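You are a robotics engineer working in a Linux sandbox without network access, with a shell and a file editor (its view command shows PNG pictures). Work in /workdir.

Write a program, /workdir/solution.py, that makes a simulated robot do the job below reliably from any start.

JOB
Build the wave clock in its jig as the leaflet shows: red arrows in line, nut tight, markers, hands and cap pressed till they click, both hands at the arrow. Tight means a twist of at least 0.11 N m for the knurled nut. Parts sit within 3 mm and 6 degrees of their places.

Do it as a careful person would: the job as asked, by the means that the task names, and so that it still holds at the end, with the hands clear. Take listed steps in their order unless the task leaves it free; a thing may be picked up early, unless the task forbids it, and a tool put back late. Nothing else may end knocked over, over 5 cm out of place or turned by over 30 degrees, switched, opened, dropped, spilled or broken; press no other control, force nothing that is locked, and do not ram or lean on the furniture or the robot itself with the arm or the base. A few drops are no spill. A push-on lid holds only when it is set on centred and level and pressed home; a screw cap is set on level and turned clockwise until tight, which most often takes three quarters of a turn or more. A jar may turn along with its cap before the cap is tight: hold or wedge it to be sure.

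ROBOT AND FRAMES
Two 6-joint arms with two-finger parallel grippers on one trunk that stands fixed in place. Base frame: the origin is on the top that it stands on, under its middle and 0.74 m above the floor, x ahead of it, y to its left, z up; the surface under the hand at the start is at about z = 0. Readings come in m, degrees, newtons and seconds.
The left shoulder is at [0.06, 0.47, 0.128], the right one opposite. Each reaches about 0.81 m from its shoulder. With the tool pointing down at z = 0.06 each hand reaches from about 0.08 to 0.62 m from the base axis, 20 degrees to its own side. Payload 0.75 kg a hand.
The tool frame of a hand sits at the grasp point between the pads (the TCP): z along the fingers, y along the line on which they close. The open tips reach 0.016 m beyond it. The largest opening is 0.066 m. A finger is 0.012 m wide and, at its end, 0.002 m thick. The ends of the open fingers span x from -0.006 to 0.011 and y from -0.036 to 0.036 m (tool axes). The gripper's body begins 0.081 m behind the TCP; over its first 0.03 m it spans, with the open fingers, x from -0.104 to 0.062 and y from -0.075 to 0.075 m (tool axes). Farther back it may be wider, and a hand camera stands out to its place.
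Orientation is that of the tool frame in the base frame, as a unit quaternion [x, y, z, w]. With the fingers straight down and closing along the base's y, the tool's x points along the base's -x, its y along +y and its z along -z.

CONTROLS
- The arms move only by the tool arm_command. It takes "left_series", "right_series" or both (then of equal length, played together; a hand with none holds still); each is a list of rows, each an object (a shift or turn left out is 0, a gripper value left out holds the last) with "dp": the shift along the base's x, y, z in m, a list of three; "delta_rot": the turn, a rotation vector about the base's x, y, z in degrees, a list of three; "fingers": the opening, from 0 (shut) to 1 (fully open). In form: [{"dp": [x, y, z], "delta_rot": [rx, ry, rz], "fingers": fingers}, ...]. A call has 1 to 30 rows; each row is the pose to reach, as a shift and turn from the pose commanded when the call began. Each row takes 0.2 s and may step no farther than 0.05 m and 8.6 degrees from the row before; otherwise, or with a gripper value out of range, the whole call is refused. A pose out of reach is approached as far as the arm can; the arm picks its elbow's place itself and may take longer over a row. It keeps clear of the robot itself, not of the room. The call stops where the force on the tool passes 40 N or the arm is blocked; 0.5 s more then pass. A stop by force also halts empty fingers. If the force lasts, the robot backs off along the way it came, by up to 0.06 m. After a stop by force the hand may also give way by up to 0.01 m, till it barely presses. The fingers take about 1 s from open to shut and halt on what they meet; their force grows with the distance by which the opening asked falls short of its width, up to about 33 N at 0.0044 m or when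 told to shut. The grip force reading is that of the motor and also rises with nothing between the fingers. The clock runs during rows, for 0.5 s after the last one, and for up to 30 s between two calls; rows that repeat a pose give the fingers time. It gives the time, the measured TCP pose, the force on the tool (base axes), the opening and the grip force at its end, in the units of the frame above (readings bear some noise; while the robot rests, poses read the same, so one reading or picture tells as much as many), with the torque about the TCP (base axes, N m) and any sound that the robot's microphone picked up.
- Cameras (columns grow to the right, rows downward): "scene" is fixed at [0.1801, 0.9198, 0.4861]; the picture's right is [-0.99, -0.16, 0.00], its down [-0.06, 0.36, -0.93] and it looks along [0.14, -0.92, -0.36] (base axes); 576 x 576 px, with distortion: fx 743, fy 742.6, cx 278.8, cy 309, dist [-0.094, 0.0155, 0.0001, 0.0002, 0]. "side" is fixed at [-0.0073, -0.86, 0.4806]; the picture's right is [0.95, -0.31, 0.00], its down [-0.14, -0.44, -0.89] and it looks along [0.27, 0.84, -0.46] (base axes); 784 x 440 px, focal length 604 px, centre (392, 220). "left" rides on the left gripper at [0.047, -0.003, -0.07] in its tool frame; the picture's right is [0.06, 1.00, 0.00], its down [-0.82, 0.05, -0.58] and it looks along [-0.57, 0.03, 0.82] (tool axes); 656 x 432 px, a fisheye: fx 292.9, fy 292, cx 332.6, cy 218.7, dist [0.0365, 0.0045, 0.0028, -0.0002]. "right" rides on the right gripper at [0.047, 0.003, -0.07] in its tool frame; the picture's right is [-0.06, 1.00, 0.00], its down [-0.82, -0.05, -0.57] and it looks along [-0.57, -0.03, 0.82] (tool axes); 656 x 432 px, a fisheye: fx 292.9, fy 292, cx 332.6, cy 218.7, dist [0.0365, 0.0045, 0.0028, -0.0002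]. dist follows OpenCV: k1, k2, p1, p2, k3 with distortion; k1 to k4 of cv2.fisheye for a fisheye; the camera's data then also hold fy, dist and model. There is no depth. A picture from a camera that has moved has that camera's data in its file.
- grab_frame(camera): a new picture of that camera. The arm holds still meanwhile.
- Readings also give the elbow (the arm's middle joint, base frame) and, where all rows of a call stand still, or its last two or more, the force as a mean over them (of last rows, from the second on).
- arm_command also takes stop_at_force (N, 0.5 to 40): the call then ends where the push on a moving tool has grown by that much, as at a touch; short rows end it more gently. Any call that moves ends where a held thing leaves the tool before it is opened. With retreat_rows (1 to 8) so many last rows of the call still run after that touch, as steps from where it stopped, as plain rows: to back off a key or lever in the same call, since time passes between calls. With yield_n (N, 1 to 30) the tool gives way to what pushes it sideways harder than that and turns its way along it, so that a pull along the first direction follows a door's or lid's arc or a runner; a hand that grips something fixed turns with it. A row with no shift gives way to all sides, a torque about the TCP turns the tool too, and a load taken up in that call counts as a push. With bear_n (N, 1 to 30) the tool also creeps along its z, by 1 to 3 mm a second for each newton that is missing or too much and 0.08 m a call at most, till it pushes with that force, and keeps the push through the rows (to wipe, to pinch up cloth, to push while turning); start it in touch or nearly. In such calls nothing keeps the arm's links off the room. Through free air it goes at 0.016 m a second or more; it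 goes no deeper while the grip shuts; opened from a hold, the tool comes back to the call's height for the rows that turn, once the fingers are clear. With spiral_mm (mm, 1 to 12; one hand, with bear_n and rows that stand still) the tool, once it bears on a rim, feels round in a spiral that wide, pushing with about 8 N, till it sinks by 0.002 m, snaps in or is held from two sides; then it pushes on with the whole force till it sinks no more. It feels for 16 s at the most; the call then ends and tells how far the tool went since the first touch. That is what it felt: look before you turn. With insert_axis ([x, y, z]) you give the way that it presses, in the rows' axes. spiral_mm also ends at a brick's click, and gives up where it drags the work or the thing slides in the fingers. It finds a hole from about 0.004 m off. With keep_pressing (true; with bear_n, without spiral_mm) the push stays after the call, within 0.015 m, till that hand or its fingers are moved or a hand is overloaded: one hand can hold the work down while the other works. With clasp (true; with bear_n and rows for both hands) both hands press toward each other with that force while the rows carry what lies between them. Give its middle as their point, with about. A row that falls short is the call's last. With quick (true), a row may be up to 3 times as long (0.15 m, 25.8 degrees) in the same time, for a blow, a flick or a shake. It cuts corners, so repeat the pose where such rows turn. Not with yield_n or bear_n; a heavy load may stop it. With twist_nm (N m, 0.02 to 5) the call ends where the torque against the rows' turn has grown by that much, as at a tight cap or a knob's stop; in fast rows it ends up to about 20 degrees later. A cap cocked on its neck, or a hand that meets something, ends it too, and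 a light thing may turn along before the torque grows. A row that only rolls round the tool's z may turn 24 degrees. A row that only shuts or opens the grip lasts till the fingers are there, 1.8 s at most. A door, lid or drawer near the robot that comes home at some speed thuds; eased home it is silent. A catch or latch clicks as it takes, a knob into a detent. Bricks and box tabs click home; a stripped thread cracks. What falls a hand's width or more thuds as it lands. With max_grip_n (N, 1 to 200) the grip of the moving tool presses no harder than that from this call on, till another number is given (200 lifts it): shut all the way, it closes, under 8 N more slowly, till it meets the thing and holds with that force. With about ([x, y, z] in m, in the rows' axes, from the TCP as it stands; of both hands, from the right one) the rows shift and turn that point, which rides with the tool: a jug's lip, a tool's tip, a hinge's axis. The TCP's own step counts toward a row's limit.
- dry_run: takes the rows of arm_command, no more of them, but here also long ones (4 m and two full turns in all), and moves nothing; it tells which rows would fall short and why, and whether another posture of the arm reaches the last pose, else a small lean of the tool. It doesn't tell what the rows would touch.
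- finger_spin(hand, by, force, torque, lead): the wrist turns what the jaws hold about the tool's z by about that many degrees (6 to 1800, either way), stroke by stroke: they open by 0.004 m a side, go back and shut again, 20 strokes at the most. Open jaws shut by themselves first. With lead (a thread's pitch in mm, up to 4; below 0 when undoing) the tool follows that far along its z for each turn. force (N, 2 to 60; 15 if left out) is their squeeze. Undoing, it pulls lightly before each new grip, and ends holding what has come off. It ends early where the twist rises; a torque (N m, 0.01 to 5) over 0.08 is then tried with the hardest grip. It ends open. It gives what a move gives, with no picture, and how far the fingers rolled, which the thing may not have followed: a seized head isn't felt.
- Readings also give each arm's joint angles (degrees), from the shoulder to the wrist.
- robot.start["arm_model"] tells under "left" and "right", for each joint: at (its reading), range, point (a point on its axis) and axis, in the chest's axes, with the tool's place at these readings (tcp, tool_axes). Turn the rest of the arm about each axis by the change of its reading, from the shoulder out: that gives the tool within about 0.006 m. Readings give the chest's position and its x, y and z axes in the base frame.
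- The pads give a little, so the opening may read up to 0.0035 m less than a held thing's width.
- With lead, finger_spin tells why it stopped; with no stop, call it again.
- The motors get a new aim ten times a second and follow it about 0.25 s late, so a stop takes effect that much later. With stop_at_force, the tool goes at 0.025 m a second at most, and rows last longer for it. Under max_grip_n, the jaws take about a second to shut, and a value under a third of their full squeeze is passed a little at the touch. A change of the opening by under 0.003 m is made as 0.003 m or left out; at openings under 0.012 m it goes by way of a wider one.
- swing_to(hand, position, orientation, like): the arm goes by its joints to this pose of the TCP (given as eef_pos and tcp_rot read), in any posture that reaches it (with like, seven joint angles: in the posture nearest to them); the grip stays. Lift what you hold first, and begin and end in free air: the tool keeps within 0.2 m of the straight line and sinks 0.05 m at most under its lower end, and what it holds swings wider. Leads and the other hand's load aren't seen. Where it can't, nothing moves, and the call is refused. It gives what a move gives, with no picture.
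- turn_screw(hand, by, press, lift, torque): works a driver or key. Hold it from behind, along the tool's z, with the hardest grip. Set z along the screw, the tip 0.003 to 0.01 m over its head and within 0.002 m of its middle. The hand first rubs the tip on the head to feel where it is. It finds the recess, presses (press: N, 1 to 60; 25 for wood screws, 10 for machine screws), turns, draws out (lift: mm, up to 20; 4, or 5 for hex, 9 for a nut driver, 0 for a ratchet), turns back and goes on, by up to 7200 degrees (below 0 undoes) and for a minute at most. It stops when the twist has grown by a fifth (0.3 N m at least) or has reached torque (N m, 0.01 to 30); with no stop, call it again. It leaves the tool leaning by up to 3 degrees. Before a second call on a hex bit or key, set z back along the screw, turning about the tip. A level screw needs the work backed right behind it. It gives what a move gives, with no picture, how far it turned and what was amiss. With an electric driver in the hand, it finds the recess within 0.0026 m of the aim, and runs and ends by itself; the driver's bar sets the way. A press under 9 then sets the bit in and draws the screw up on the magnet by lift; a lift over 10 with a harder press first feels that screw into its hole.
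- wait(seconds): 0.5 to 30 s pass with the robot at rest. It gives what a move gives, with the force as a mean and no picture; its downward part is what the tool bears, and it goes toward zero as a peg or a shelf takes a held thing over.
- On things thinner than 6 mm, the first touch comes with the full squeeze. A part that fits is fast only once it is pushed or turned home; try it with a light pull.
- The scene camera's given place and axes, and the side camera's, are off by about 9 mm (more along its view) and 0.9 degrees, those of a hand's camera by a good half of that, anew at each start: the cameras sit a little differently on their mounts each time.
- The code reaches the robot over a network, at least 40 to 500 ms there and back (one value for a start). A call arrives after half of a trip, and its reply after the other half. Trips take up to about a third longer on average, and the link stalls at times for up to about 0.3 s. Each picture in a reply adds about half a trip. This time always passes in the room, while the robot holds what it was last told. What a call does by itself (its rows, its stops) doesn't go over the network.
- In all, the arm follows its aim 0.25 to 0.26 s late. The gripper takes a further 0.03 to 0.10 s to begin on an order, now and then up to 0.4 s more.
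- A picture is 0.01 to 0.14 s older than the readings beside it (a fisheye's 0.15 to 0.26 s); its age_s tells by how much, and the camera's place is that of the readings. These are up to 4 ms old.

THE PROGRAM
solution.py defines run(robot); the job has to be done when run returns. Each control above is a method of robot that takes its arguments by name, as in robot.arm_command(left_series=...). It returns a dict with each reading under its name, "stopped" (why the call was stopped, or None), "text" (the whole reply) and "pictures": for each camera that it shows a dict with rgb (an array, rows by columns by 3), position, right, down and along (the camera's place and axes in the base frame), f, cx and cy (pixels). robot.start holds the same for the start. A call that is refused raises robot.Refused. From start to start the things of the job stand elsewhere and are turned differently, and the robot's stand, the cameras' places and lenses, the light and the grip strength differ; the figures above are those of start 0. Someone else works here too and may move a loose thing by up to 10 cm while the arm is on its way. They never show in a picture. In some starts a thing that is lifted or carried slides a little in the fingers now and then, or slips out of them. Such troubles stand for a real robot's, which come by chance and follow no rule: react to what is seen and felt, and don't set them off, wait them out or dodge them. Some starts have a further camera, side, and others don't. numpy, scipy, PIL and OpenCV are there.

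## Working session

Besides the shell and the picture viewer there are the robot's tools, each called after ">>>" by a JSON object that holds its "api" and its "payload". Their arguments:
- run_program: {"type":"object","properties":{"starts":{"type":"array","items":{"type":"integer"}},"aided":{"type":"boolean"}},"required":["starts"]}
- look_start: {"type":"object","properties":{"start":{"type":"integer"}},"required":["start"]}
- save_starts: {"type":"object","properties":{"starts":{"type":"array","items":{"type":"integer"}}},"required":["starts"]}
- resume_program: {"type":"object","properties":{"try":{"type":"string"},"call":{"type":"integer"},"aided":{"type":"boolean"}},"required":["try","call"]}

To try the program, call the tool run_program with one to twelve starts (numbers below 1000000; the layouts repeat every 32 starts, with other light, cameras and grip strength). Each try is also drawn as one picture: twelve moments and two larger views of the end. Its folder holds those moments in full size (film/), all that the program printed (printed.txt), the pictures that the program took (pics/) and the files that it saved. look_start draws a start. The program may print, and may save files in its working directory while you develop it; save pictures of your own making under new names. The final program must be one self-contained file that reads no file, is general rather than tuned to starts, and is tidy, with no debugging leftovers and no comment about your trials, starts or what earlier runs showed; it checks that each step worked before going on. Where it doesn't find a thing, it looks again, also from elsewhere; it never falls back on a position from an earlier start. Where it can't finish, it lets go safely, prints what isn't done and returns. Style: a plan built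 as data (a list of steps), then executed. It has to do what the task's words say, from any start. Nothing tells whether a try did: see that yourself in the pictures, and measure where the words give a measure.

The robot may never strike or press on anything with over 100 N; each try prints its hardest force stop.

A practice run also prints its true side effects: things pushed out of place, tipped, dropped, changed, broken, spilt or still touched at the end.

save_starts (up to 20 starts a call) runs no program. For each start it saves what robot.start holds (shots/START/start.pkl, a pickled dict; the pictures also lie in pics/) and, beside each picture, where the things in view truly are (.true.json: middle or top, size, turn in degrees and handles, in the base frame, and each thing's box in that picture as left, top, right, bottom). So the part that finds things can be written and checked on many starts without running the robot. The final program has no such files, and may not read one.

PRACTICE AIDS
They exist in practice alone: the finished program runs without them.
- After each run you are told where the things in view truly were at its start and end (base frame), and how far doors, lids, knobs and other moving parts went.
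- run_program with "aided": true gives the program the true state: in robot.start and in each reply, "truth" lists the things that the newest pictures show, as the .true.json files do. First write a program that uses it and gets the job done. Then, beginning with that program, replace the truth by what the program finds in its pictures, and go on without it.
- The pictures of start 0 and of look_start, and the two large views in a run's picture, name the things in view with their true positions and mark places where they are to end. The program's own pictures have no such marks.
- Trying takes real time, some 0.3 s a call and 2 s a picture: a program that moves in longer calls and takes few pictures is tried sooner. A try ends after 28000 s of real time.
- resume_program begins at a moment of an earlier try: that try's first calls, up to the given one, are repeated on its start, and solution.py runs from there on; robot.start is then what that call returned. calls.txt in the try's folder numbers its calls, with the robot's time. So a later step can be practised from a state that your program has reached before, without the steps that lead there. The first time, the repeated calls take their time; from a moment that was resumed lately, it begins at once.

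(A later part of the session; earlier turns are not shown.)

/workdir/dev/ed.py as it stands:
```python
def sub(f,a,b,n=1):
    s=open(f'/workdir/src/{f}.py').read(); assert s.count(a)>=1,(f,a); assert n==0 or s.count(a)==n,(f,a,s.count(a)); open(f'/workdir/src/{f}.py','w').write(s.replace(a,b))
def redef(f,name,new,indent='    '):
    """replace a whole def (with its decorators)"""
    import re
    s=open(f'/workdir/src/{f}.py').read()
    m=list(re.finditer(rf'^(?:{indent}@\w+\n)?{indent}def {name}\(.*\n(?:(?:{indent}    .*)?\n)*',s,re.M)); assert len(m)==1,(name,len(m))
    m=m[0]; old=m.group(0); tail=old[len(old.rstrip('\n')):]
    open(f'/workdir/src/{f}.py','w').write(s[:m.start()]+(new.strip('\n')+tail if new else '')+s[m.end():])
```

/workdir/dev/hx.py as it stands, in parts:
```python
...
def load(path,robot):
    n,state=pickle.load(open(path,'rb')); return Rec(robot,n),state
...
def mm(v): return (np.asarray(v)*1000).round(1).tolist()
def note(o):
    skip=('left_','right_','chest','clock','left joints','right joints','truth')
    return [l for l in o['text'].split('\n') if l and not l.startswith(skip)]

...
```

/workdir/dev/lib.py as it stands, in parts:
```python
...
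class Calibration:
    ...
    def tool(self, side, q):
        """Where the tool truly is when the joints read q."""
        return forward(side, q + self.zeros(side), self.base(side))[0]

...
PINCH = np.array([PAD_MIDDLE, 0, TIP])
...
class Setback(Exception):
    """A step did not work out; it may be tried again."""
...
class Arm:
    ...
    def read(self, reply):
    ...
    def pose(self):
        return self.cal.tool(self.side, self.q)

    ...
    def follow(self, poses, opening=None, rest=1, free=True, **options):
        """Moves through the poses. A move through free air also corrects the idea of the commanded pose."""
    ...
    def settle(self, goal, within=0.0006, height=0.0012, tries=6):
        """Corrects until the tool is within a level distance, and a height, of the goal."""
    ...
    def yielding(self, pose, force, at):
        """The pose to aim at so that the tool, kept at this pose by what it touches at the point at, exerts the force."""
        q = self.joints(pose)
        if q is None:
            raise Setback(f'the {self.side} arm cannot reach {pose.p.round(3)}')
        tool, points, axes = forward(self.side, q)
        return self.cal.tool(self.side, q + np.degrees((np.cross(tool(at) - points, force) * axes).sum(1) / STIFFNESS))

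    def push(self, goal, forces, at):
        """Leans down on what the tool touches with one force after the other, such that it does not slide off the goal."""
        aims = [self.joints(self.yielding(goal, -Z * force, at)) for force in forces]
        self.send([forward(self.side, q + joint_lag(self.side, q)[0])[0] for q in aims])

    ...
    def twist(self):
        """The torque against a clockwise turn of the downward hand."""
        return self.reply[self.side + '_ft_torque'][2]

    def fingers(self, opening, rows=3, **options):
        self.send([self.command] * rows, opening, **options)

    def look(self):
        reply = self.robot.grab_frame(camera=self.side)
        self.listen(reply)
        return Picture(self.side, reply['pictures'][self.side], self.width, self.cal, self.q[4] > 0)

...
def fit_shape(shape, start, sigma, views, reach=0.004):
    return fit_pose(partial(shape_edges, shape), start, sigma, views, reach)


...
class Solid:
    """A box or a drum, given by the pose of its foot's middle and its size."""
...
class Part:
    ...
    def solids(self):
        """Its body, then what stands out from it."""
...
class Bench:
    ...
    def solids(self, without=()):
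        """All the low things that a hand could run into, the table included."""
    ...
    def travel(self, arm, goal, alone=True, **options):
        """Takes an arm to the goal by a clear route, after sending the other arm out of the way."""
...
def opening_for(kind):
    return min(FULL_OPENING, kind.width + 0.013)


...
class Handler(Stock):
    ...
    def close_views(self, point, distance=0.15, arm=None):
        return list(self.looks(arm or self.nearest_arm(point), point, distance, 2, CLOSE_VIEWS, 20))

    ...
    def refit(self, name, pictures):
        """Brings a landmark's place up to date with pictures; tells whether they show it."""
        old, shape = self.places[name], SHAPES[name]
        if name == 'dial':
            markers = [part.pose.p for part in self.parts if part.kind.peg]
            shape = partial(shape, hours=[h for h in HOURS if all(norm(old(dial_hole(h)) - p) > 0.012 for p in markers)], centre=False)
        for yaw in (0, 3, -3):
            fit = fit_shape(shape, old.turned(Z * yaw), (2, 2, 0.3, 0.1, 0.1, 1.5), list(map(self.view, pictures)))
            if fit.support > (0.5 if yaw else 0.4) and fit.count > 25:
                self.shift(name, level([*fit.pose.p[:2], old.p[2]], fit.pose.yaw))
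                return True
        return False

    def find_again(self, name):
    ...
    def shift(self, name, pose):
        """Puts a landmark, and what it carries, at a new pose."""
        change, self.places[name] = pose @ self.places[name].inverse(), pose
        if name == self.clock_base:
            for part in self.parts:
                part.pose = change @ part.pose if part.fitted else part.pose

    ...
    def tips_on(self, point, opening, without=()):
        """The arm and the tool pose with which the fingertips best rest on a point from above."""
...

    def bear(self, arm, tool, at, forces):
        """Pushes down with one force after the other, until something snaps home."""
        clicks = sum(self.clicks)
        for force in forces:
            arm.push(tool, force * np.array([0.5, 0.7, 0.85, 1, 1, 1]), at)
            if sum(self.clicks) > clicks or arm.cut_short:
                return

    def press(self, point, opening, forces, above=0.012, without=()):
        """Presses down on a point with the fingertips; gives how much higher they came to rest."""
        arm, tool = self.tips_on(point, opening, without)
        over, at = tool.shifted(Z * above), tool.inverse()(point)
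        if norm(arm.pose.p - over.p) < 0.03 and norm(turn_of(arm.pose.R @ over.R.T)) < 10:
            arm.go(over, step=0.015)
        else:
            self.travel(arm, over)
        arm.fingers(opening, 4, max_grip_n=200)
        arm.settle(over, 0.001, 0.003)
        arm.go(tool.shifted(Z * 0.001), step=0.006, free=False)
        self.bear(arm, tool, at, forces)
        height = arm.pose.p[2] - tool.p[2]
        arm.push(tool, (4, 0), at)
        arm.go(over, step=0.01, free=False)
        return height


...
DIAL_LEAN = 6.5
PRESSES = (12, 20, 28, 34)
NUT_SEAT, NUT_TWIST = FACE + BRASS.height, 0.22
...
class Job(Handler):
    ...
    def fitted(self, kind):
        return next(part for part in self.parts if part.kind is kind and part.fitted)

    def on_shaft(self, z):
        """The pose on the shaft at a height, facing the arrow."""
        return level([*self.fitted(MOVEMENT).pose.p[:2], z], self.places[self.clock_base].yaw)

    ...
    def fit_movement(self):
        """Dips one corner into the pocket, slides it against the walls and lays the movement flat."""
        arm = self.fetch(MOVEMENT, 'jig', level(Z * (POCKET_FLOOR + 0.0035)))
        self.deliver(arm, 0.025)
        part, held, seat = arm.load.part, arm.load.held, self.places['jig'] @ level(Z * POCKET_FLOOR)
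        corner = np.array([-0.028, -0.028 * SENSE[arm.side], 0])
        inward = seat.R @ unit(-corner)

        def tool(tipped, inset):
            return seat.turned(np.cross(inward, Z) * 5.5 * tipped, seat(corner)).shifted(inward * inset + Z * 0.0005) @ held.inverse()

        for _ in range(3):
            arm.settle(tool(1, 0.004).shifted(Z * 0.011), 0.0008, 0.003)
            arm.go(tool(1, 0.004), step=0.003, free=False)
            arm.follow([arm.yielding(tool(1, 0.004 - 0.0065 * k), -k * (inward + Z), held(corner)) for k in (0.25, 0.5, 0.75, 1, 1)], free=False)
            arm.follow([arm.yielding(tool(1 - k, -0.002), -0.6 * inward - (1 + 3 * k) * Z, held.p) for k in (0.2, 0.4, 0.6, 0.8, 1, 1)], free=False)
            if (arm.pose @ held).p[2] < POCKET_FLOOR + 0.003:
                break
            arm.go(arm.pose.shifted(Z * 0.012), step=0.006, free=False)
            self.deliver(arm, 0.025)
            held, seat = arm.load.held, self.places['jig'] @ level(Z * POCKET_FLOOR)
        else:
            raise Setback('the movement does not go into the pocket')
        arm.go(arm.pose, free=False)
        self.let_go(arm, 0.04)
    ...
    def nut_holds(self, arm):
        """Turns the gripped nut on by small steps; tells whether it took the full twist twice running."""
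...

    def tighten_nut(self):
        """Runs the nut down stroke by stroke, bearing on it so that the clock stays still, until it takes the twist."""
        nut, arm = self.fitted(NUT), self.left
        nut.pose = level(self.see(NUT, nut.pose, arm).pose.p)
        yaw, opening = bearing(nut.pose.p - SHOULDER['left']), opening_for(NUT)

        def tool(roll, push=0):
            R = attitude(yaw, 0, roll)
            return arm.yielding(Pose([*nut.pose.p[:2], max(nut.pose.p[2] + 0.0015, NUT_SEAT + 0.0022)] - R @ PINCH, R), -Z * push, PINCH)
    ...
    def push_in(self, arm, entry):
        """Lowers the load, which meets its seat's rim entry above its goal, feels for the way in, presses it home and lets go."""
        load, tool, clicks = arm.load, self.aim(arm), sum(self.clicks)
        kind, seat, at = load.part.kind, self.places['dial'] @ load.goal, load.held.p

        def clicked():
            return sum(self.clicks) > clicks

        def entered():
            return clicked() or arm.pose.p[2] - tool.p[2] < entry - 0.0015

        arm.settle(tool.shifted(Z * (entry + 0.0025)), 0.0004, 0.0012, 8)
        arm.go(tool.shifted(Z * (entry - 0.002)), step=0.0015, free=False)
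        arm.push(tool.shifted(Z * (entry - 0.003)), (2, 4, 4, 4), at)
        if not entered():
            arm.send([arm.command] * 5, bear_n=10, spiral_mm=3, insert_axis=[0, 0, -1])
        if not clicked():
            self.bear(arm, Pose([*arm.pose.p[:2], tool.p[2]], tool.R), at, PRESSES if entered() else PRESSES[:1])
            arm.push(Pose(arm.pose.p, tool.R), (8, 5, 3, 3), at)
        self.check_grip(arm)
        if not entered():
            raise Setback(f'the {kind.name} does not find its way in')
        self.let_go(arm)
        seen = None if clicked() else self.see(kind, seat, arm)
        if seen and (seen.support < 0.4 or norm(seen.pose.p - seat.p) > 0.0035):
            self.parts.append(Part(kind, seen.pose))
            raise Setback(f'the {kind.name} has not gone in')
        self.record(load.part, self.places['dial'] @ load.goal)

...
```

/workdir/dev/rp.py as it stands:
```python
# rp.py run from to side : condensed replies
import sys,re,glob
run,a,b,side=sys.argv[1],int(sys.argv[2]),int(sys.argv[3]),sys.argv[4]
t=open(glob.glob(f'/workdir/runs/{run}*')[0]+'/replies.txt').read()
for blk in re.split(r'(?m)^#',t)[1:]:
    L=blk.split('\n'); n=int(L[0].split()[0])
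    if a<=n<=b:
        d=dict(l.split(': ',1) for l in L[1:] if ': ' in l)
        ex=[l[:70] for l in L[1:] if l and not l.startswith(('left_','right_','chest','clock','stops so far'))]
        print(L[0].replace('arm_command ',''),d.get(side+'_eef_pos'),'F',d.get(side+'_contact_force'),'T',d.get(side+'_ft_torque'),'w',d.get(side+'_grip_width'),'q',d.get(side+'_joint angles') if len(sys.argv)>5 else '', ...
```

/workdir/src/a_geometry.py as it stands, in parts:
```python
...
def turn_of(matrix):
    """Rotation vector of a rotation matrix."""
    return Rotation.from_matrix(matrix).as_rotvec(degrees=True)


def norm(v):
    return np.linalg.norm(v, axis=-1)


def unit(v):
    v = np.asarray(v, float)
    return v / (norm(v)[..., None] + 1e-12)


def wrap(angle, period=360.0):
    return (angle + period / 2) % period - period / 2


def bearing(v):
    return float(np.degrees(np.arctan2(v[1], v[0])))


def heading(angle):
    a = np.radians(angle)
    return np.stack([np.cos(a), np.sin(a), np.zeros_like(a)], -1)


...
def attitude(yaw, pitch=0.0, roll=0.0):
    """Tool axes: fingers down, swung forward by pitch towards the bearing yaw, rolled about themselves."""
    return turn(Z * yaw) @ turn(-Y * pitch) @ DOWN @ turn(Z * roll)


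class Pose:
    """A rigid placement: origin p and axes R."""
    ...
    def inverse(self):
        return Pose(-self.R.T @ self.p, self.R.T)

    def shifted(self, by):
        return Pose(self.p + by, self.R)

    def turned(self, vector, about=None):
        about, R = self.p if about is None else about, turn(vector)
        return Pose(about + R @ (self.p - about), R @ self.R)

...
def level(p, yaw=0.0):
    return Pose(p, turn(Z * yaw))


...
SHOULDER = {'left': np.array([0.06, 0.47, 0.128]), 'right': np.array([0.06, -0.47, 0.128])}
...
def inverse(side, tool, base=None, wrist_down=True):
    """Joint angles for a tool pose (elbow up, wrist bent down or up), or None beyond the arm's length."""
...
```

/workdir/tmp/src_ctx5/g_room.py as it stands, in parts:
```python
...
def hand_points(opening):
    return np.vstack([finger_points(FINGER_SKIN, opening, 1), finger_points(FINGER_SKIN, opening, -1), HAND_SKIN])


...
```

View /workdir/runs/032_start6/film.png

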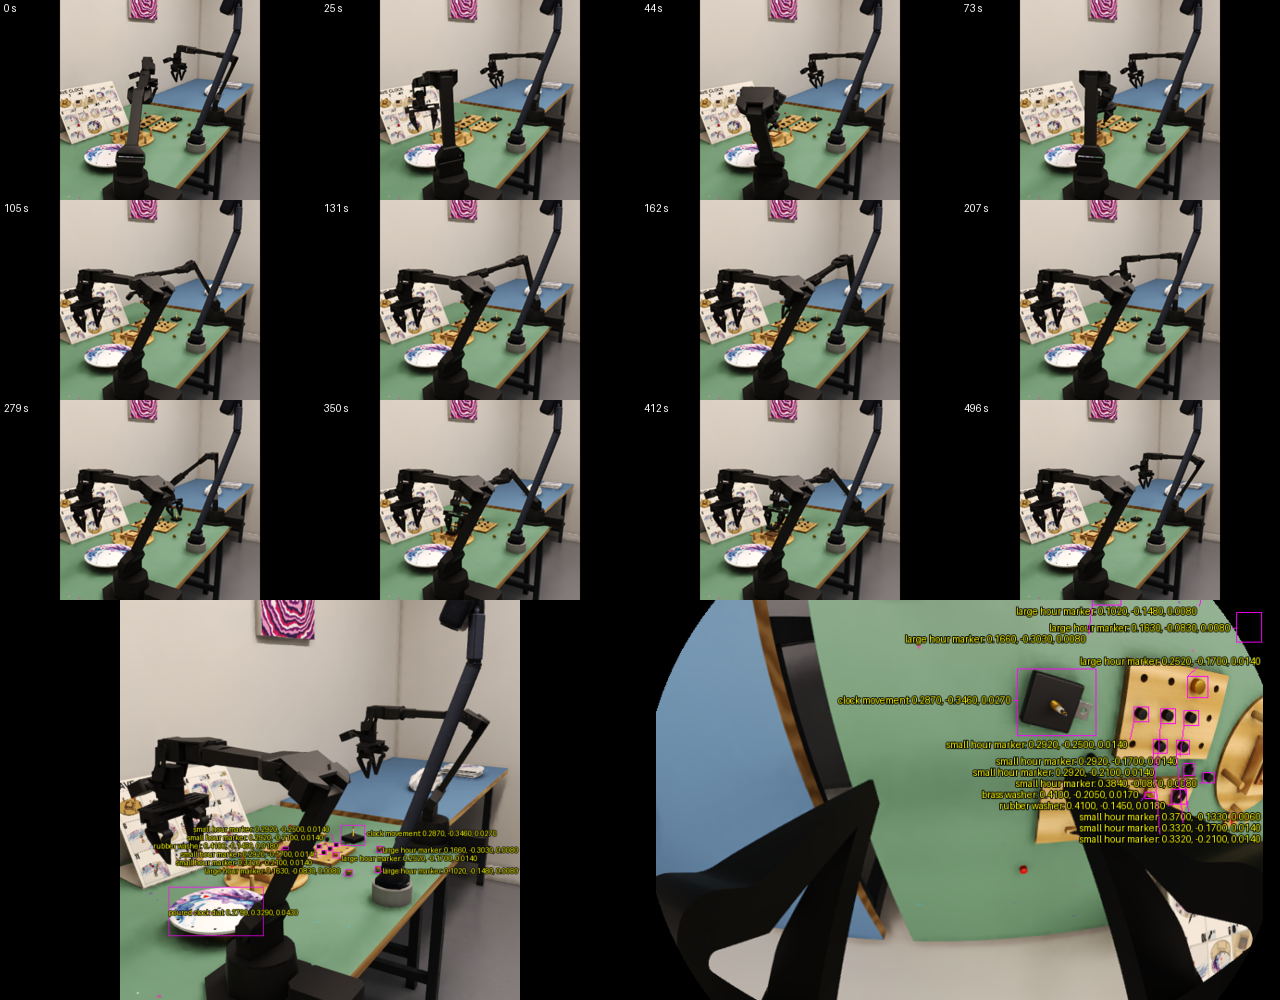

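```bash
cd /workdir; sed -i "s/skip=('left_','right_','chest','clock','left joints','right joints','truth')/skip=('left_','right_','chest','clock','left joints','right joints','truth','stops so far')/" dev/hx.py
sed -i "s/'chest','clock','stops so far'/'chest','clock','stops so far','left joints','right joints'/" dev/rp.py
cat > dev/q1.py <<'E'
import sys,re,pickle,glob; sys.path.insert(0,'/workdir/dev')
from tr import *
def tools(run,side):
    d=glob.glob(f'/workdir/runs/{run}*')[0]; fits,cal=pickle.load(open(d+'/fits.pkl','rb')); out={}
    for blk in re.split(r'(?m)^#',open(d+'/replies.txt').read())[1:]:
        L=blk.split('\n'); D=dict(l.split(': ',1) for l in L[1:] if ': ' in l)
        if side+'_joint angles' in D: out[int(L[0].split()[0])]=cal.tool(side,np.delete(np.array(eval(D[side+'_joint angles'])),2))
    return out
if __name__=='__main__':
    T=tools(sys.argv[1],sys.argv[4])
    for n in range(int(sys.argv[2]),int(sys.argv[3])+1):
        if n in T:
            P=T[n](hand_points(0.055)); print(n,'pinch',mm(T[n](PINCH)),'lowest',mm(P[:,2].min()))
E
python3 dev/q1.py 032_start6 114 118 right; python3 dev/q1.py 032_start4 116 119 right; grep plan_move runs/032_start28/log.txt runs/032_start19/log.txt | cut -c1-200; cat src/f_parts.py src/g_room.py
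```

```text
114 pinch [356.9, 54.1, 47.6] lowest 44.2
115 pinch [357.0, 57.0, 41.3] lowest 37.6
116 pinch [353.5, 51.9, 40.6] lowest 36.8
117 pinch [353.7, 51.9, 37.6] lowest 36.2
118 pinch [352.8, 51.7, 49.8] lowest 48.4
116 pinch [355.1, 56.0, 40.5] lowest 37.1
117 pinch [350.8, 52.3, 39.5] lowest 35.9
118 pinch [351.1, 52.3, 36.7] lowest 35.5
119 pinch [351.1, 52.3, 36.7] lowest 35.5
runs/032_start28/log.txt:#106   plan_move clock movement [323.0, -417.5, 0.0] yaw148.5 tilt0.3 right lean 0/0 depth 4.5 to jig [255.4, 50.4, 33.5] yaw0.3 tilt0.0 q [ 11.  -0. 134.  -0.  49.  46.] [  6
runs/032_start19/log.txt:#103   plan_move clock movement [107.4, -294.9, 0.0] yaw105.3 tilt0.6 right lean 14/15 depth 3.5 to jig [293.7, 103.4, 33.5] yaw0.5 tilt0.0 q [ 63.  -9. 146.  11.  52.  40.] [


# ---------------------------------------------------------------- the parts' shapes

def prism(corners, low, high):
    return np.array([[x, y, z] for z in (low, high) for x, y in corners], float) * MM


def drum(diameter, low, high):
    return prism(heading(np.arange(0, 360, 12.0))[:, :2] * diameter / 2, low, high)


@dataclass(eq=False)
class Kind:
    """A sort of part. Its frame has the origin in the middle of the face it rests on when fitted, and z up its axis.

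    Its shape is a list of convex solids, of which those from the number in_front on show against the earlier ones.
    """
    name: str
    tone: str
    width: float
    height: float
    solids: list
    peg: float = 0.0
    in_front: int = 0

    def middle(self, pose):
        return pose([0, 0, self.height / 2])

    def resting(self, place, R):
        """The pose, with these axes, in which it rests on a surface with its middle over the place."""
        offset = R @ [0, 0, self.height / 2]
        return Pose([*(place - offset)[:2], place[2] - (np.vstack(self.solids) @ R[2]).min()], R)


def round_part(name, tone, width, height, *more, peg=0.0, bevel=0.0):
    body = np.vstack([drum(width, bevel, height - bevel), drum(width - 2 * bevel, 0, height)]) if bevel else drum(width, 0, height)
    return Kind(name, tone, width * MM, height * MM, [body, *more], peg * MM)


def blade(length, widest, half_width):
    return prism([(0, -2.8), (widest, -half_width), (length, 0), (widest, half_width), (0, 2.8)], 0.5, 1.5)


BODY = np.vstack([corner + 2.5 * heading(90 * k - np.arange(0, 91, 30.0))[:, :2] for k, corner in enumerate(rectangle(51, 51))])
SHAFT = Kind('shaft', 'gold', 0.008, 0.0545, [drum(8, 16, 32), drum(5, 32, 41.5), drum(3, 41.5, 49.5), drum(1.6, 49.5, 54.5)])
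MOVEMENT = Kind('clock movement', 'black', 0.056, 0.016, [np.vstack([prism(BODY, 2, 14), prism(0.96 * BODY, 0.3, 15.7)]), prism([(28, -10), (50, -10), (50, 10), (28, 10)], 1, 2), *SHAFT.solids], in_front=2)
RUBBER = round_part('rubber washer', 'black', 24, 3)
BRASS = round_part('brass washer', 'gold', 20, 2)
NUT = round_part('knurled nut', 'steel', 19.5, 6)
LARGE = round_part('large marker', 'gold', 17.5, 10, np.vstack([drum(7.4, -5, 0), drum(5.4, -6, 0)]), peg=6, bevel=0.5)
SMALL = round_part('small marker', 'black', 13.2, 10, np.vstack([drum(5.8, -5, 0), drum(4, -6, 0)]), peg=6, bevel=0.6)
HOUR = round_part('hour hand', 'black', 14, 8, blade(55, 35, 7))
MINUTE = round_part('minute hand', 'black', 14, 8, blade(85, 55, 4.6))
CAP = round_part('red cap', 'red', 12, 8)
KIT = {MOVEMENT: 1, MINUTE: 1, HOUR: 1, RUBBER: 1, BRASS: 1, NUT: 1, CAP: 1, LARGE: 4, SMALL: 8}
POINTED = (MOVEMENT, HOUR, MINUTE)
PUSH_FITS = (LARGE, SMALL, HOUR, MINUTE, CAP)


def silhouette(kind, pose, camera, spacing=2.0):
    """Points (in the part's frame) along the outline of its convex solids, their pixels, outward normals and solids."""
    hulls, found = [], []
    for number, solid in enumerate(kind.solids):
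        pixels = camera.project(pose(solid))
        order = cv2.convexHull(pixels.astype(np.float32), returnPoints=False)[:, 0]
        ring = np.r_[order, order[0]]
        sides = np.diff(pixels[ring], axis=0)
        normals = unit(sides[:, ::-1] * [1, -1])
        normals *= np.sign((normals * (pixels[order] - pixels.mean(0))).sum())
        hulls.append((normals, (normals * pixels[order]).sum(1)))
        way = np.r_[0, np.cumsum(norm(sides))]
        at = (np.arange(int(np.clip(way[-1] / spacing, 8, 160))) + 0.5)
        at *= way[-1] / len(at)
        points = np.column_stack([np.interp(at, way, solid[ring, k]) for k in range(3)])
        found.append((points, normals[np.searchsorted(way, at) - 1], np.full(len(at), number)))
    points, normals, owner = map(np.concatenate, zip(*found))
    pixels, keep = camera.project(pose(points)), np.ones(len(points), bool)
    for number, (outward, limit) in enumerate(hulls):
        keep &= (owner == number) | ((owner >= kind.in_front) & (number < kind.in_front)) | (((pixels + 1.5 * normals) @ outward.T - limit).max(1) > 0.5)
    return points[keep], pixels[keep], normals[keep], owner[keep]


@dataclass
class Fit:
    """A part's pose as pictures show it: its uncertainty (mm, degrees), and how much of the visible outline agrees."""
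    pose: Pose
    sigma: np.ndarray
    support: float
    count: int


def part_edges(kind, pose, picture, camera, reach):
    points, pixels, normals, owner = silhouette(kind, pose, camera)
    shown = sample(picture.layer('clear'), pixels + 2 * normals) > 0.99
    points, pixels, normals, owner = points[shown], pixels[shown], normals[shown], owner[shown]
    dark = (kind.tone == 'black') & ((kind is not MOVEMENT) | (owner == 0))
    offset, good = np.zeros(len(points)), np.zeros(len(points), bool)
    if dark.any():
        offset[dark], rise = strongest_rise(picture.layer('shade' if reach > 2.5 else 'light'), pixels[dark], normals[dark], reach)
        good[dark] = rise > (0.012 if reach > 2.5 else 0.003)
    if not dark.all():
        offset[~dark], rise = strongest_rise(picture.layer('tint'), pixels[~dark], normals[~dark], reach)
        good[~dark] = rise > 0.008
    return Edges(points[good], (pixels + normals * offset[:, None])[good], normals[good], len(points), max(0.5, reach / 3))


def fit_pose(edges_of, start, sigma, views, reach):
    """Fits a thing's edges to (picture, camera) views. sigma: how far (mm, degrees) it may be from the start pose."""
    x, sigma = np.zeros(6), np.asarray(sigma, float)
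    for narrowing in (1, 0.7, 0.45, 0.25, 0, 0):
        pose = start.turned(x[3:]).shifted(x[:3] * MM)
        found = [(camera, edges_of(pose, picture, camera, np.clip(narrowing * reach * camera.focal[0] / norm(camera.p - pose.p), 1.8, 25))) for picture, camera in views]
        for _ in range(3):
            pose, A, b, agree = start.turned(x[3:]).shifted(x[:3] * MM), np.diag(sigma ** -2.0), -x / sigma ** 2, 0
            for camera, edges in found:
                world = pose(edges.points)
                slope = camera.slope(world, edges.normals)
                J = np.c_[slope * MM, np.radians(np.cross(world - pose.p, slope))]
                miss = ((camera.project(world) - edges.pixels) * edges.normals).sum(1)
                weight = 0.3 / (edges.scatter ** 2 + miss ** 2)
                A, b, agree = A + J.T @ (J * weight[:, None]), b - J.T @ (weight * miss), agree + (np.abs(miss) < 0.9).sum()
            x = x + np.linalg.solve(A, b)
    sought = sum(edges.sought for _, edges in found)
    return Fit(start.turned(x[3:]).shifted(x[:3] * MM), np.sqrt(np.diag(np.linalg.inv(A))), agree / max(sought, 1), int(agree))


def fit_part(kind, start, sigma, views, reach=0.004):
    return fit_pose(partial(part_edges, kind), start, sigma, views, reach)


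def fit_shape(shape, start, sigma, views, reach=0.004):
    return fit_pose(partial(shape_edges, shape), start, sigma, views, reach)


# ---------------------------------------------------------------- keeping clear

class Solid:
    """A box or a drum, given by the pose of its foot's middle and its size."""

    def __init__(self, foot, length, breadth, height):
        self.foot, self.round = foot, breadth is None
        self.half = np.array([length, breadth or length, height]) / 2

    def distance(self, points):
        v = np.abs((points - self.foot.p) @ self.foot.R - Z * self.half)
        if self.round:
            v = np.c_[np.hypot(v[:, 0], v[:, 1]), 0 * v[:, 0], v[:, 2]]
        v = v - self.half
        return norm(np.maximum(v, 0)) + np.minimum(v.max(1), 0)


def pillar(foot, diameter, height):
    return Solid(Pose(foot), diameter, None, height)


def lattice(low, high, spacing):
    """Points on the edges and faces of a box given in millimetres."""
    ticks = [np.linspace(a, b, int(np.ceil((b - a) / spacing)) + 1) for a, b in zip(low, high)]
    points = np.stack(np.meshgrid(*ticks), -1).reshape(-1, 3)
    return points[((points == low) | (points == high)).any(1)]


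# Cross-sections of a finger in millimetres: z, then its x range and its y range from the pad's plane.
FINGER_SECTIONS = np.array([[-78, -28, 38, 7, 30], [-58, -28, 38, 7, 30], [-38, -21, 26, 4, 25], [-10.4, -10.8, 13.8, 0, 13.2], [15.6, -1.4, 8.6, 0, 2]])
FINGER_SKIN = np.vstack([lattice([x0, y0, z], [x1, y1, z], 4 + (16 - z) / 5) for z in (15.6, 12, 8, 3, -3, -10, -18, -27, -38, -50, -64)
                         for x0, x1, y0, y1 in [[np.interp(z, FINGER_SECTIONS[:, 0], column) for column in FINGER_SECTIONS.T[1:]]]])
HAND_SKIN = MM * np.vstack([lattice([-20, -75, -105], [30, 75, -78], 18), lattice([-115, -22, -145], [-20, 22, -93], 24), lattice([30, -18, -98], [62, 18, -72], 18)])
TRUNK = [pillar([0, 0, 0], 0.11, 0.07), Solid(Pose([0, 0, 0], turn(-Y * 8)), 0.075, None, 0.9)]
PEDESTALS = [pillar(SHOULDER[side] * [1, 1, 0], diameter, height) for side in SIDES for diameter, height in ((0.21, 0.03), (0.16, 0.16))]


def hand_points(opening):
    return np.vstack([finger_points(FINGER_SKIN, opening, 1), finger_points(FINGER_SKIN, opening, -1), HAND_SKIN])


def limb_balls(cal, side, q):
    """Centres and radii of balls that cover an arm from above its shoulder to its hand."""
    tool, points, _ = forward(side, q + cal.zeros(side), cal.base(side))
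    stretches = ((points[1], points[2], np.linspace(0.6, 1, 4)), (points[2], points[3], np.linspace(0.1, 1, 9)), (points[3], tool.p, np.linspace(0.15, 0.4, 3)))
    centres = np.vstack([a + np.outer(parts, b - a) for a, b, parts in stretches])
    return centres, np.full(len(centres), 0.042)


def gap(solids, points, radii=0.0):
    """The least distance from points, or balls, to the solids."""
    middle = points.mean(0)
    reach, least = norm(points - middle).max() + np.max(radii), 1.0
    for distance, solid in sorted(((solid.distance(middle[None])[0], solid) for solid in solids), key=lambda pair: pair[0]):
        if distance - reach < least:
            least = min(least, (solid.distance(points) - radii).min())
    return least
```

```bash
cd /workdir; cat src/h_bench.py; grep -n "POST\|POCKET" src/d_landmarks.py
```

```text
# ---------------------------------------------------------------- the workplace

TABLE = Solid(Pose([0.3, 0, -0.1]), 3, 3, 0.1)
STAND_SIZE = 0.15
REST = {side: Pose([0.27, SHOULDER[side][1] * 0.95, 0.22], DOWN) for side in SIDES}
CRUISING_HEIGHTS = (0.065, 0.085, 0.105, 0.13, 0.18)
# Ways of looking at a place: the tool's pitch, roll and yaw.
VIEWS = [(-22, 0, 0), (10, 70, -20), (5, -70, 20), (25, 0, 35), (-10, 100, 40), (20, -20, -40), (-10, -100, -30), (-35, 0, 30), (35, 0, 0), (0, 150, 0), (-40, 0, -30)]
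WIDE_VIEWS = [(-8, 0, 0), (0, 80, 0), (0, -80, 0)] + VIEWS
CLOSE_VIEWS = [(-12, 0, -15), (20, 0, 30), (22, 0, -35)] + VIEWS
SHAPES = {'dial': dial_shape, 'jig': jig_shape, **{name: partial(board_shape, name) for name in BOARDS}}
# Where each landmark is looked for: by which arm, and within which ranges of x and y.
HAUNTS = {'dial': ('left', (0.03, 0.52), (0.12, 0.52)), 'jig': ('left', (0.12, 0.48), (-0.11, 0.22)),
          'tray': ('right', (0.25, 0.6), (-0.42, -0.02)), 'rack': ('right', (0.08, 0.44), (-0.38, -0.02))}


@dataclass(eq=False)
class Part:
    """A part on the bench or in the clock."""
    kind: Kind
    pose: Pose
    fitted: bool = False

    @property
    def middle(self):
        return self.kind.middle(self.pose)

    def solids(self):
        """Its body, then what stands out from it."""
        if self.kind is MOVEMENT:
            return [Solid(self.pose, 0.056, 0.056, 0.016), Solid(self.pose, 0.008, None, 0.032), Solid(self.pose, 0.005, None, 0.0415),
                    Solid(self.pose, 0.003, None, 0.0545), Solid(self.pose @ level([0.039, 0, 0]), 0.022, 0.018, 0.002)]
        solids = [Solid(self.pose, self.kind.width, None, self.kind.height)]
        if self.kind in (HOUR, MINUTE):
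            length, breadth = self.kind.solids[1].max(0)[:2]
            solids.append(Solid(self.pose @ level([length / 2, 0, 0]), length, 2 * breadth, 0.0015))
        return solids


class Bench:
    """What is known of the workplace, and how the arms get about in it."""

    def __init__(self, robot):
        self.cal, self.clicks = Calibration(), []
        self.arms = {side: Arm(robot, side, self.cal, self.clicks) for side in SIDES}
        self.left, self.right = self.arms.values()
        self.places, self.parts, self.stand = {'table': Pose()}, [], None

    def tall_solids(self):
        foot, length = (self.places['leaflet'], LEAFLET_LENGTH + 0.04) if 'leaflet' in self.places else (level([0.48, 0.04, 0]), 0.66)
        return TRUNK + PEDESTALS + [Solid(foot @ Pose(X * 0.005, turn(Y * 30)), 0.02, length, 0.31)]

    def surfaces(self, without=()):
        """The flat-topped things on which a part can lie."""
        solids = [Solid(self.places[name], *size) for name, size in BOARDS.items() if name in self.places]
        if 'jig' in self.places:
            jig = self.places['jig']
            solids += [Solid(jig, 2 * JIG_RADIUS, None, JIG_FLOOR), Solid(jig @ level([0.12, 0, 0]), 0.06, 2 * TAB_HALF, JIG_FLOOR),
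                       Solid(jig @ level([0.008, 0, 0]), 0.096, 0.08, POCKET_FLOOR)]
        if 'dial' in self.places and 'dial' not in without:
            solids.append(pillar(self.places['dial'].p * [1, 1, 0], 2 * DIAL_RADIUS, self.places['dial'].p[2]))
        return solids + [self.stand] * bool(self.stand)

    def solids(self, without=()):
        """All the low things that a hand could run into, the table included."""
        solids = [TABLE] + self.surfaces(without) + [solid for part in self.parts if part not in without for solid in part.solids()]
        if 'jig' in self.places:
            jig = self.places['jig']
            solids += [Solid(jig, 2 * POCKET_OUTER, 2 * POCKET_OUTER, POCKET_TOP)] + [pillar(jig(post), 0.012, POST_TOP) for post in POSTS]
        if 'tray' in self.places:
            solids += [Solid(self.places['tray'] @ level(foot), length, breadth, BAR_TOP) for foot, length, breadth in BARS]
        return solids

    def headroom(self, arm, pose):
        """How far an arm with its tool at this pose stays from the tall things and from itself; negative if it cannot get there."""
        q = arm.joints(pose)
        if not in_range(q):
            return -1.0
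        hand, tall = pose(hand_points(0.04)[::3]), self.tall_solids()
        centres, radii = limb_balls(self.cal, arm.side, q)
        upper_arm = np.vstack([SHOULDER[arm.side] + np.outer([0, 0.5], centres[0] - SHOULDER[arm.side]), centres[:3]])
        return min(gap(tall, hand), gap(tall + [TABLE], centres[3:], radii[3:]), norm(hand[:, None] - upper_arm).min() - 0.045)

    def route(self, arm, goal):
        """Waypoints up, across as low as is safe, and down to the goal; None if there are none."""
        start, shoulder, solids = arm.pose, SHOULDER[arm.side], self.solids()
        least = min(0.015, self.headroom(arm, goal) - 0.003, max(self.headroom(arm, start), 0) - 0.003)
        skin = np.vstack([hand_points(arm.width)[::2], hand_points(FULL_OPENING)[::2] if arm.load is None else arm.load.points()])
        for detour, height in itertools.product((None, 0.34, 0.26), CRUISING_HEIGHTS):
            across = [pose.shifted(Z * max(0, height - pose.p[2])) for pose in (start, goal)]
            first, last = map(arm.joints, across)
            if first is None or last is None:
                continue
            if detour:
                middle = self.cal.tool(arm.side, (first + last) / 2)
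                outward = heading(np.clip(bearing(middle.p - shoulder) * SENSE[arm.side], -70, 65) * SENSE[arm.side])
                across.insert(1, Pose(shoulder * [1, 1, 0] + detour * outward + Z * max(pose.p[2] for pose in across), middle.R))
            ways = [arm.way(a, b, 0.025) for a, b in zip(across, across[1:])]
            if None in ways or not in_range(last) or not arm.reaches(goal):
                continue
            poses = sum(ways, across[:1])
            if all(gap(solids, pose(skin)) > 0.019 for pose in poses) and all(self.headroom(arm, pose) > least for pose in poses[2::2]):
                stops = across + [goal]
                return [b for a, b in zip([start] + stops, stops) if norm(b.p - a.p) > 0.002 or norm(turn_of(b.R @ a.R.T)) > 1] or [goal]
        return None

    def travel(self, arm, goal, alone=True, **options):
        """Takes an arm to the goal by a clear route, after sending the other arm out of the way."""
        other = self.left if arm is self.right else self.right
        if alone and abs(other.pose.p[1] - goal.p[1]) < 0.45 and norm(other.pose.p - REST[other.side].p) > 0.03:
            self.travel(other, REST[other.side], alone=False)
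        stops = self.route(arm, goal)
        if stops is None:
            raise Setback(f'the {arm.side} arm has no clear way to {goal.p.round(3)}')
        arm.go(*stops, **options)

    def viewpoints(self, arm, target, distance, views=VIEWS):
        """Tool poses, clear of everything, from which an arm's camera sees the target."""
        for farther, (pitch, roll, yaw) in itertools.product((1, 1.35), views):
            pose = arm.view_of(target, distance * farther, pitch, roll, yaw)
            if self.headroom(arm, pose) > 0.025 and gap(self.solids(), pose(hand_points(FULL_OPENING))) > 0.02 and self.route(arm, pose):
                yield pose

    def looks(self, arm, target, distance, count, views=VIEWS, apart=0):
        """Pictures of the target from one viewpoint after the other, their lines of sight at least apart degrees from each other."""
        sights = []
        for pose in self.viewpoints(arm, target, distance, views):
            sight = pose(MOUNT[arm.side].p) - target
            if all(angle_between(sight, other) >= apart for other in sights):
                sights.append(sight)
                self.travel(arm, pose, opening=FULL_OPENING if arm.load is None else None, rest=2)
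                yield arm.look()
            if len(sights) == count:
                return

    def view(self, picture):
        return picture, self.cal.camera(picture)

    def learn_fingers(self):
        """Places each camera against its hand's fingers."""
        for arm in self.arms.values():
            self.travel(arm, REST[arm.side].turned(Y * 15).shifted(X * 0.05), alone=False, opening=FULL_OPENING)
            for opening in (0.018, FULL_OPENING):
                arm.fingers(opening, 5)
                self.cal.absorb(arm.look(), ['fingers'])

    def find_landmark(self, name):
        """Looks about until a landmark's edges are found; gives its pose and the picture."""
        def allowed(cells):
            x, y = cells[..., 0], cells[..., 1]
            taken = [norm(cells - pose.p) < 0.09 for other, pose in self.places.items() if other in HAUNTS and other != name]
            return (x > xs[0]) & (x < xs[1]) & (y > ys[0]) & (y < ys[1]) & ~np.any(taken, axis=0)

        side, xs, ys = HAUNTS[name]
        for picture in self.looks(self.arms[side], np.array([min(np.mean(xs), 0.36), np.mean(ys), 0.02]), 0.35, 6, WIDE_VIEWS):
            pose, score = spot_landmark(self.cal, [picture], name, allowed)
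            if score < 0.45:
                continue
            if name not in BOARDS:
                plain = partial(dial_shape, hours=(), centre=False) if name == 'dial' else partial(jig_shape, turned=False)
                pose = fit_shape(plain, pose, (20, 20, 0.01, 0.01, 0.01, 0.01), [self.view(picture)], 0.02).pose
                yaw = spot_arrow(self.cal, [picture], pose.p + Z * JIG_FLOOR * (name == 'jig'), 0.07 if name == 'dial' else 0.13)
                if yaw is None:
                    continue
                pose = level(pose.p, yaw)
            fit = fit_shape(SHAPES[name], pose, (15, 15, 8, 2, 2, 5), [self.view(picture)], 0.015 if name in BOARDS else 0.008)
            if fit.support > 0.4 and fit.count > 35:
                return level([*fit.pose.p[:2], pose.p[2]], fit.pose.yaw), picture
        raise Setback(f'the {name} was not found')

    def absorb(self, pictures, names=None, reach=None):
        for picture in pictures:
            self.cal.absorb(picture, names or list(self.cal.homes), reach)
            self.places.update({name: self.cal.landmark(name) for name in self.cal.homes})
            picture.forget()

    def add_landmark(self, name):
        if name in self.cal.homes:
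            return
        pose, picture = self.find_landmark(name)
        self.cal.add_landmark(name, SHAPES[name], pose)
        self.absorb([picture], [name], 14)

    def tour(self, arm, target, count, names=None):
        """Calibrates an arm on pictures of the landmarks from several sides."""
        self.absorb(self.looks(arm, target, 0.2, count), names)

    def scenes(self):
        return [picture for picture in self.cal.pictures if 'fingers' not in picture.sightings]

    def find_leaflet(self):
        """The leaflet's foot is the first pale edge beyond the jig."""
        pose, score = spot_landmark(self.cal, self.scenes(), 'leaflet', lambda cells: cells[..., 0] > self.places['jig'].p[0] + JIG_RADIUS)
        if score > 0.5:
            self.places['leaflet'] = pose

    def calibrate_left(self):
        """Finds the dial and the jig, and calibrates the left arm on them."""
        self.add_landmark('dial')
        self.tour(self.left, self.places['dial'].p, 5)
        self.add_landmark('jig')
        self.find_leaflet()
        self.tour(self.left, self.places['jig'].p + Z * 0.02, 6)
        self.find_leaflet()

    def calibrate_right(self):
        """Finds the tray and the rack, and calibrates the right arm on them and on the jig."""
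        self.add_landmark('tray')
        self.add_landmark('rack')
        self.tour(self.right, (self.places['rack'].p + self.places['tray'].p) / 2, 5, list(BOARDS))
        self.tour(self.right, self.places['rack'].p, 2)
        self.tour(self.right, self.places['jig'].p + Z * 0.02, 5)
        self.absorb(self.scenes())
        self.find_leaflet()
        self.stand = pillar(self.places['dial'].p * [1, 1, 0], STAND_SIZE, STAND_HEIGHT)
6:POCKET_INNER, POCKET_OUTER, POCKET_FLOOR, POCKET_TOP = 0.0288, 0.035, 0.030, 0.036
7:POSTS, POST_TOP = 0.1 * heading(-15.0 + 60 * np.arange(6)), 0.049
54:        outer, inner = (polygon([(w, 0.014), (w, w), (-w, w), (-w, -w), (w, -w), (w, -0.014)], POCKET_TOP, 0.006, False) for w in (POCKET_OUTER, POCKET_INNER))
```

```bash
cd /workdir; cat dev/ed.py; cat > /tmp/e1.py <<'E'
import sys; sys.path.insert(0,'/workdir/dev')
from ed import *
sub('k_job','level(Z * (POCKET_FLOOR + 0.0035))','level(Z * (POCKET_FLOOR + 0.0015))')
sub('k_job','(arm.pose @ held).p[2] < POCKET_FLOOR + 0.003:','(arm.pose @ held).p[2] < POCKET_FLOOR + 0.004:')
sub('k_job','PRESSES = (12, 20, 28, 34)','PRESSES = (12, 20, 26, 31)')
sub('h_bench','''            solids.append(Solid(self.pose @ level([length / 2, 0, 0]), length, 2 * breadth, 0.0015))
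''','''            solids += [Solid(self.pose @ level([length / 2 + 0.008, 0, 0]), length - 0.016, 2 * breadth, 0.0015), Solid(self.pose @ level([0.008, 0, 0]), 0.016, 0.008, 0.0015)]
''')
sub('j_handling','''        for yaw in (0, 3, -3):
            fit = fit_shape(shape, old.turned(Z * yaw), (2, 2, 0.3, 0.1, 0.1, 1.5), list(map(self.view, pictures)))
            if fit.support > (0.5 if yaw else 0.4) and fit.count > 25:
                self.shift(name, level([*fit.pose.p[:2], old.p[2]], fit.pose.yaw))
                return True
        return False
''','''        best = None
        for yaw in (0, 3, -3, 6, -6, 9, -9):
            fit = fit_shape(shape, old.turned(Z * yaw), (2, 2, 0.3, 0.1, 0.1, 1.5), list(map(self.view, pictures)))
            if best is None or fit.support > best.support + 0.15:
                best = fit
            if best.support > 0.6:
                break
        if best.support < 0.4 or best.count < 25:
            return False
        self.shift(name, level([*best.pose.p[:2], old.p[2]], best.pose.yaw))
        return True
''')
sub('j_handling','''    def bear(self, arm, tool, at, forces):
        """Pushes down with one force after the other, until something snaps home."""
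        clicks = sum(self.clicks)
        for force in forces:
            arm.push(tool, force * np.array([0.5, 0.7, 0.85, 1, 1, 1]), at)
            if sum(self.clicks) > clicks or arm.cut_short:
                return

    def press(self, point, opening, forces, above=0.012, without=()):
        """Presses down on a point with the fingertips; gives how much higher they came to rest."""
        arm, tool = self.tips_on(point, opening, without)
        over, at = tool.shifted(Z * above), tool.inverse()(point)
        if norm(arm.pose.p - over.p) < 0.03 and norm(turn_of(arm.pose.R @ over.R.T)) < 10:
            arm.go(over, step=0.015)
        else:
            self.travel(arm, over)
        arm.fingers(opening, 4, max_grip_n=200)
        arm.settle(over, 0.001, 0.003)
        arm.go(tool.shifted(Z * 0.001), step=0.006, free=False)
        self.bear(arm, tool, at, forces)
        height = arm.pose.p[2] - tool.p[2]
        arm.push(tool, (4, 0), at)
        arm.go(over, step=0.01, free=False)
        return height
''','''    def bear(self, arm, tool, at, forces, lowest=0.0):
        """Pushes down with one force after the other, until something snaps home or the tool has sunk to the lowest height."""
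        clicks = sum(self.clicks)
        for force in forces:
            arm.push(tool, force * np.array([0.5, 0.7, 0.85, 1, 1, 1]), at)
            if sum(self.clicks) > clicks or arm.cut_short or arm.pose.p[2] < lowest:
                return

    @contextmanager
    def touching(self, point, opening, above=0.012, without=()):
        """Sets the fingertips on a point, and afterwards lifts them off; gives the arm, its tool's pose and the point in the tool's frame."""
        arm, tool = self.tips_on(point, opening, without)
        over, at = tool.shifted(Z * above), tool.inverse()(point)
        if norm(arm.pose.p - over.p) < 0.03 and norm(turn_of(arm.pose.R @ over.R.T)) < 10:
            arm.go(over, step=0.015)
        else:
            self.travel(arm, over)
        arm.fingers(opening, 4, max_grip_n=200)
        arm.settle(over, 0.001, 0.003)
        arm.go(tool.shifted(Z * 0.001), step=0.006, free=False)
        yield arm, tool, at
        here = Pose([*arm.pose.p[:2], tool.p[2]], tool.R)
        arm.push(here, (4, 0), at)
        arm.go(here.shifted(Z * above), step=0.01, free=False)

    def press(self, point, opening, forces, above=0.012, without=()):
        """Presses down on a point with the fingertips; gives how much higher they came to rest."""
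        with self.touching(point, opening, above, without) as (arm, tool, at):
            self.bear(arm, tool, at, forces)
            return arm.pose.p[2] - tool.p[2]
''')
sub('k_job',"at, PRESSES if entered() else PRESSES[:1])","at, PRESSES if entered() else PRESSES[:1], tool.p[2] - 0.0015)")
redef('k_job','tighten_nut','''    def dial_error(self):
        """By how many degrees the dial is turned from where it should be before the nut, which takes it along a little, is tight."""
        return wrap(self.places['dial'].yaw - self.places['jig'].yaw + 0.5)

    def align_dial(self):
        """Drags the loose dial round with the fingertips until its arrow is in line with the jig's."""
        for _ in range(5):
            centre, error = self.places['dial'].p, self.dial_error()
            if abs(error) < 1.5:
                return
            spoke = 0.082 * heading(bearing(centre - SHOULDER['left']) - 90)
            way = np.cross(spoke, Z) * np.radians(error)
            with self.touching(centre + spoke, 0) as (arm, tool, at):
                self.bear(arm, tool, at, [8])
                start = arm.pose.p
                for pull in np.arange(0.002, norm(way) + 0.014, 0.002):
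                    arm.push(tool.shifted(pull * unit(way)), (8, 8), at)
                    if (arm.pose.p - start) @ unit(way) > norm(way) - 0.001:
                        break
            self.refit('dial', self.close_views(centre, 0.18, arm))
        raise Setback('the dial cannot be turned into line')

    def tighten_nut(self):
        """Runs the nut down stroke by stroke, bearing on it so that the clock stays still, until it takes the twist."""
        nut, arm = self.fitted(NUT), self.left
        nut.pose = level(self.see(NUT, nut.pose, arm).pose.p)
        yaw, opening = bearing(nut.pose.p - SHOULDER['left']), opening_for(NUT)

        def tool(roll, push=0):
            R = attitude(yaw, 0, roll)
            return arm.yielding(Pose([*nut.pose.p[:2], max(nut.pose.p[2] + 0.0015, NUT_SEAT + 0.0022)] - R @ PINCH, R), -Z * push, PINCH)

        for _ in range(24):
            if norm(arm.pose(PINCH) - nut.pose.p) > 0.02:
                self.travel(arm, tool(-120).shifted(Z * 0.03), opening=opening)
                arm.settle(tool(-120).shifted(Z * 0.012), 0.001, 0.002)
            arm.go(tool(-120), step=0.005)
            arm.settle(tool(-120), 0.001, 0.001, 4)
            if self.refit('dial', [arm.look()]) and abs(self.dial_error()) > 2.2:
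                arm.go(arm.pose.shifted(Z * 0.035), step=0.01, free=False)
                self.align_dial()
                continue
            arm.fingers(0, 4, max_grip_n=200)
            arm.follow([tool(-120, 6)], free=False)
            arm.follow([tool(roll, 6) for roll in np.linspace(-112, 88, 26)] + [tool(88, 4)], free=False, twist_nm=0.07)
            tight, width = (arm.cut_short or arm.twist > 0.1) and self.nut_holds(arm), arm.width
            arm.follow([arm.pose], opening, free=False)
            if abs(width - NUT.width) > 0.004:
                raise Setback('the fingers have lost the nut')
            nut.pose.p[2] = max(NUT_SEAT, nut.pose.p[2] - 0.00045)
            if tight:
                break
        else:
            raise Setback('the nut does not get tight')
        arm.go(arm.pose.shifted(Z * 0.035), step=0.01, free=False)
        nut.pose = self.on_shaft(NUT_SEAT)
        if self.see(NUT, nut.pose, arm).pose.p[2] > NUT_SEAT + 0.002:
            raise Setback('the nut is not down on its washer')
''')
E
grep -n "contextlib" src/a_geometry.py; sed -n 1,30p src/a_geometry.py
```

```text
def sub(f,a,b,n=1):
    s=open(f'/workdir/src/{f}.py').read(); assert s.count(a)>=1,(f,a); assert n==0 or s.count(a)==n,(f,a,s.count(a)); open(f'/workdir/src/{f}.py','w').write(s.replace(a,b))
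def redef(f,name,new,indent='    '):
    """replace a whole def (with its decorators)"""
    import re
    s=open(f'/workdir/src/{f}.py').read()
    m=list(re.finditer(rf'^(?:{indent}@\w+\n)?{indent}def {name}\(.*\n(?:(?:{indent}    .*)?\n)*',s,re.M)); assert len(m)==1,(name,len(m))
    m=m[0]; old=m.group(0); tail=old[len(old.rstrip('\n')):]
    open(f'/workdir/src/{f}.py','w').write(s[:m.start()]+(new.strip('\n')+tail if new else '')+s[m.end():])
9:from contextlib import suppress
"""Builds the wave clock in its jig.

The hand cameras first calibrate both arms on the jig, the trays and the dial. The leaflet's steps
are then drawn up as a list and carried out one by one, each checked by sight before the next.
Lengths are in metres and angles in degrees unless a name or a comment says otherwise.
"""
import itertools
import re
from contextlib import suppress
from dataclasses import dataclass
from functools import partial

import cv2
import numpy as np
from scipy import ndimage
from scipy.spatial.transform import Rotation

# ---------------------------------------------------------------- geometry

MM = 0.001
X, Y, Z = np.eye(3)
DOWN = np.diag([-1.0, 1.0, -1.0])


def turn(vector):
    """Rotation matrix of a rotation vector."""
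    return cv2.Rodrigues(np.radians(np.asarray(vector, float)))[0]


def turn_of(matrix):
```

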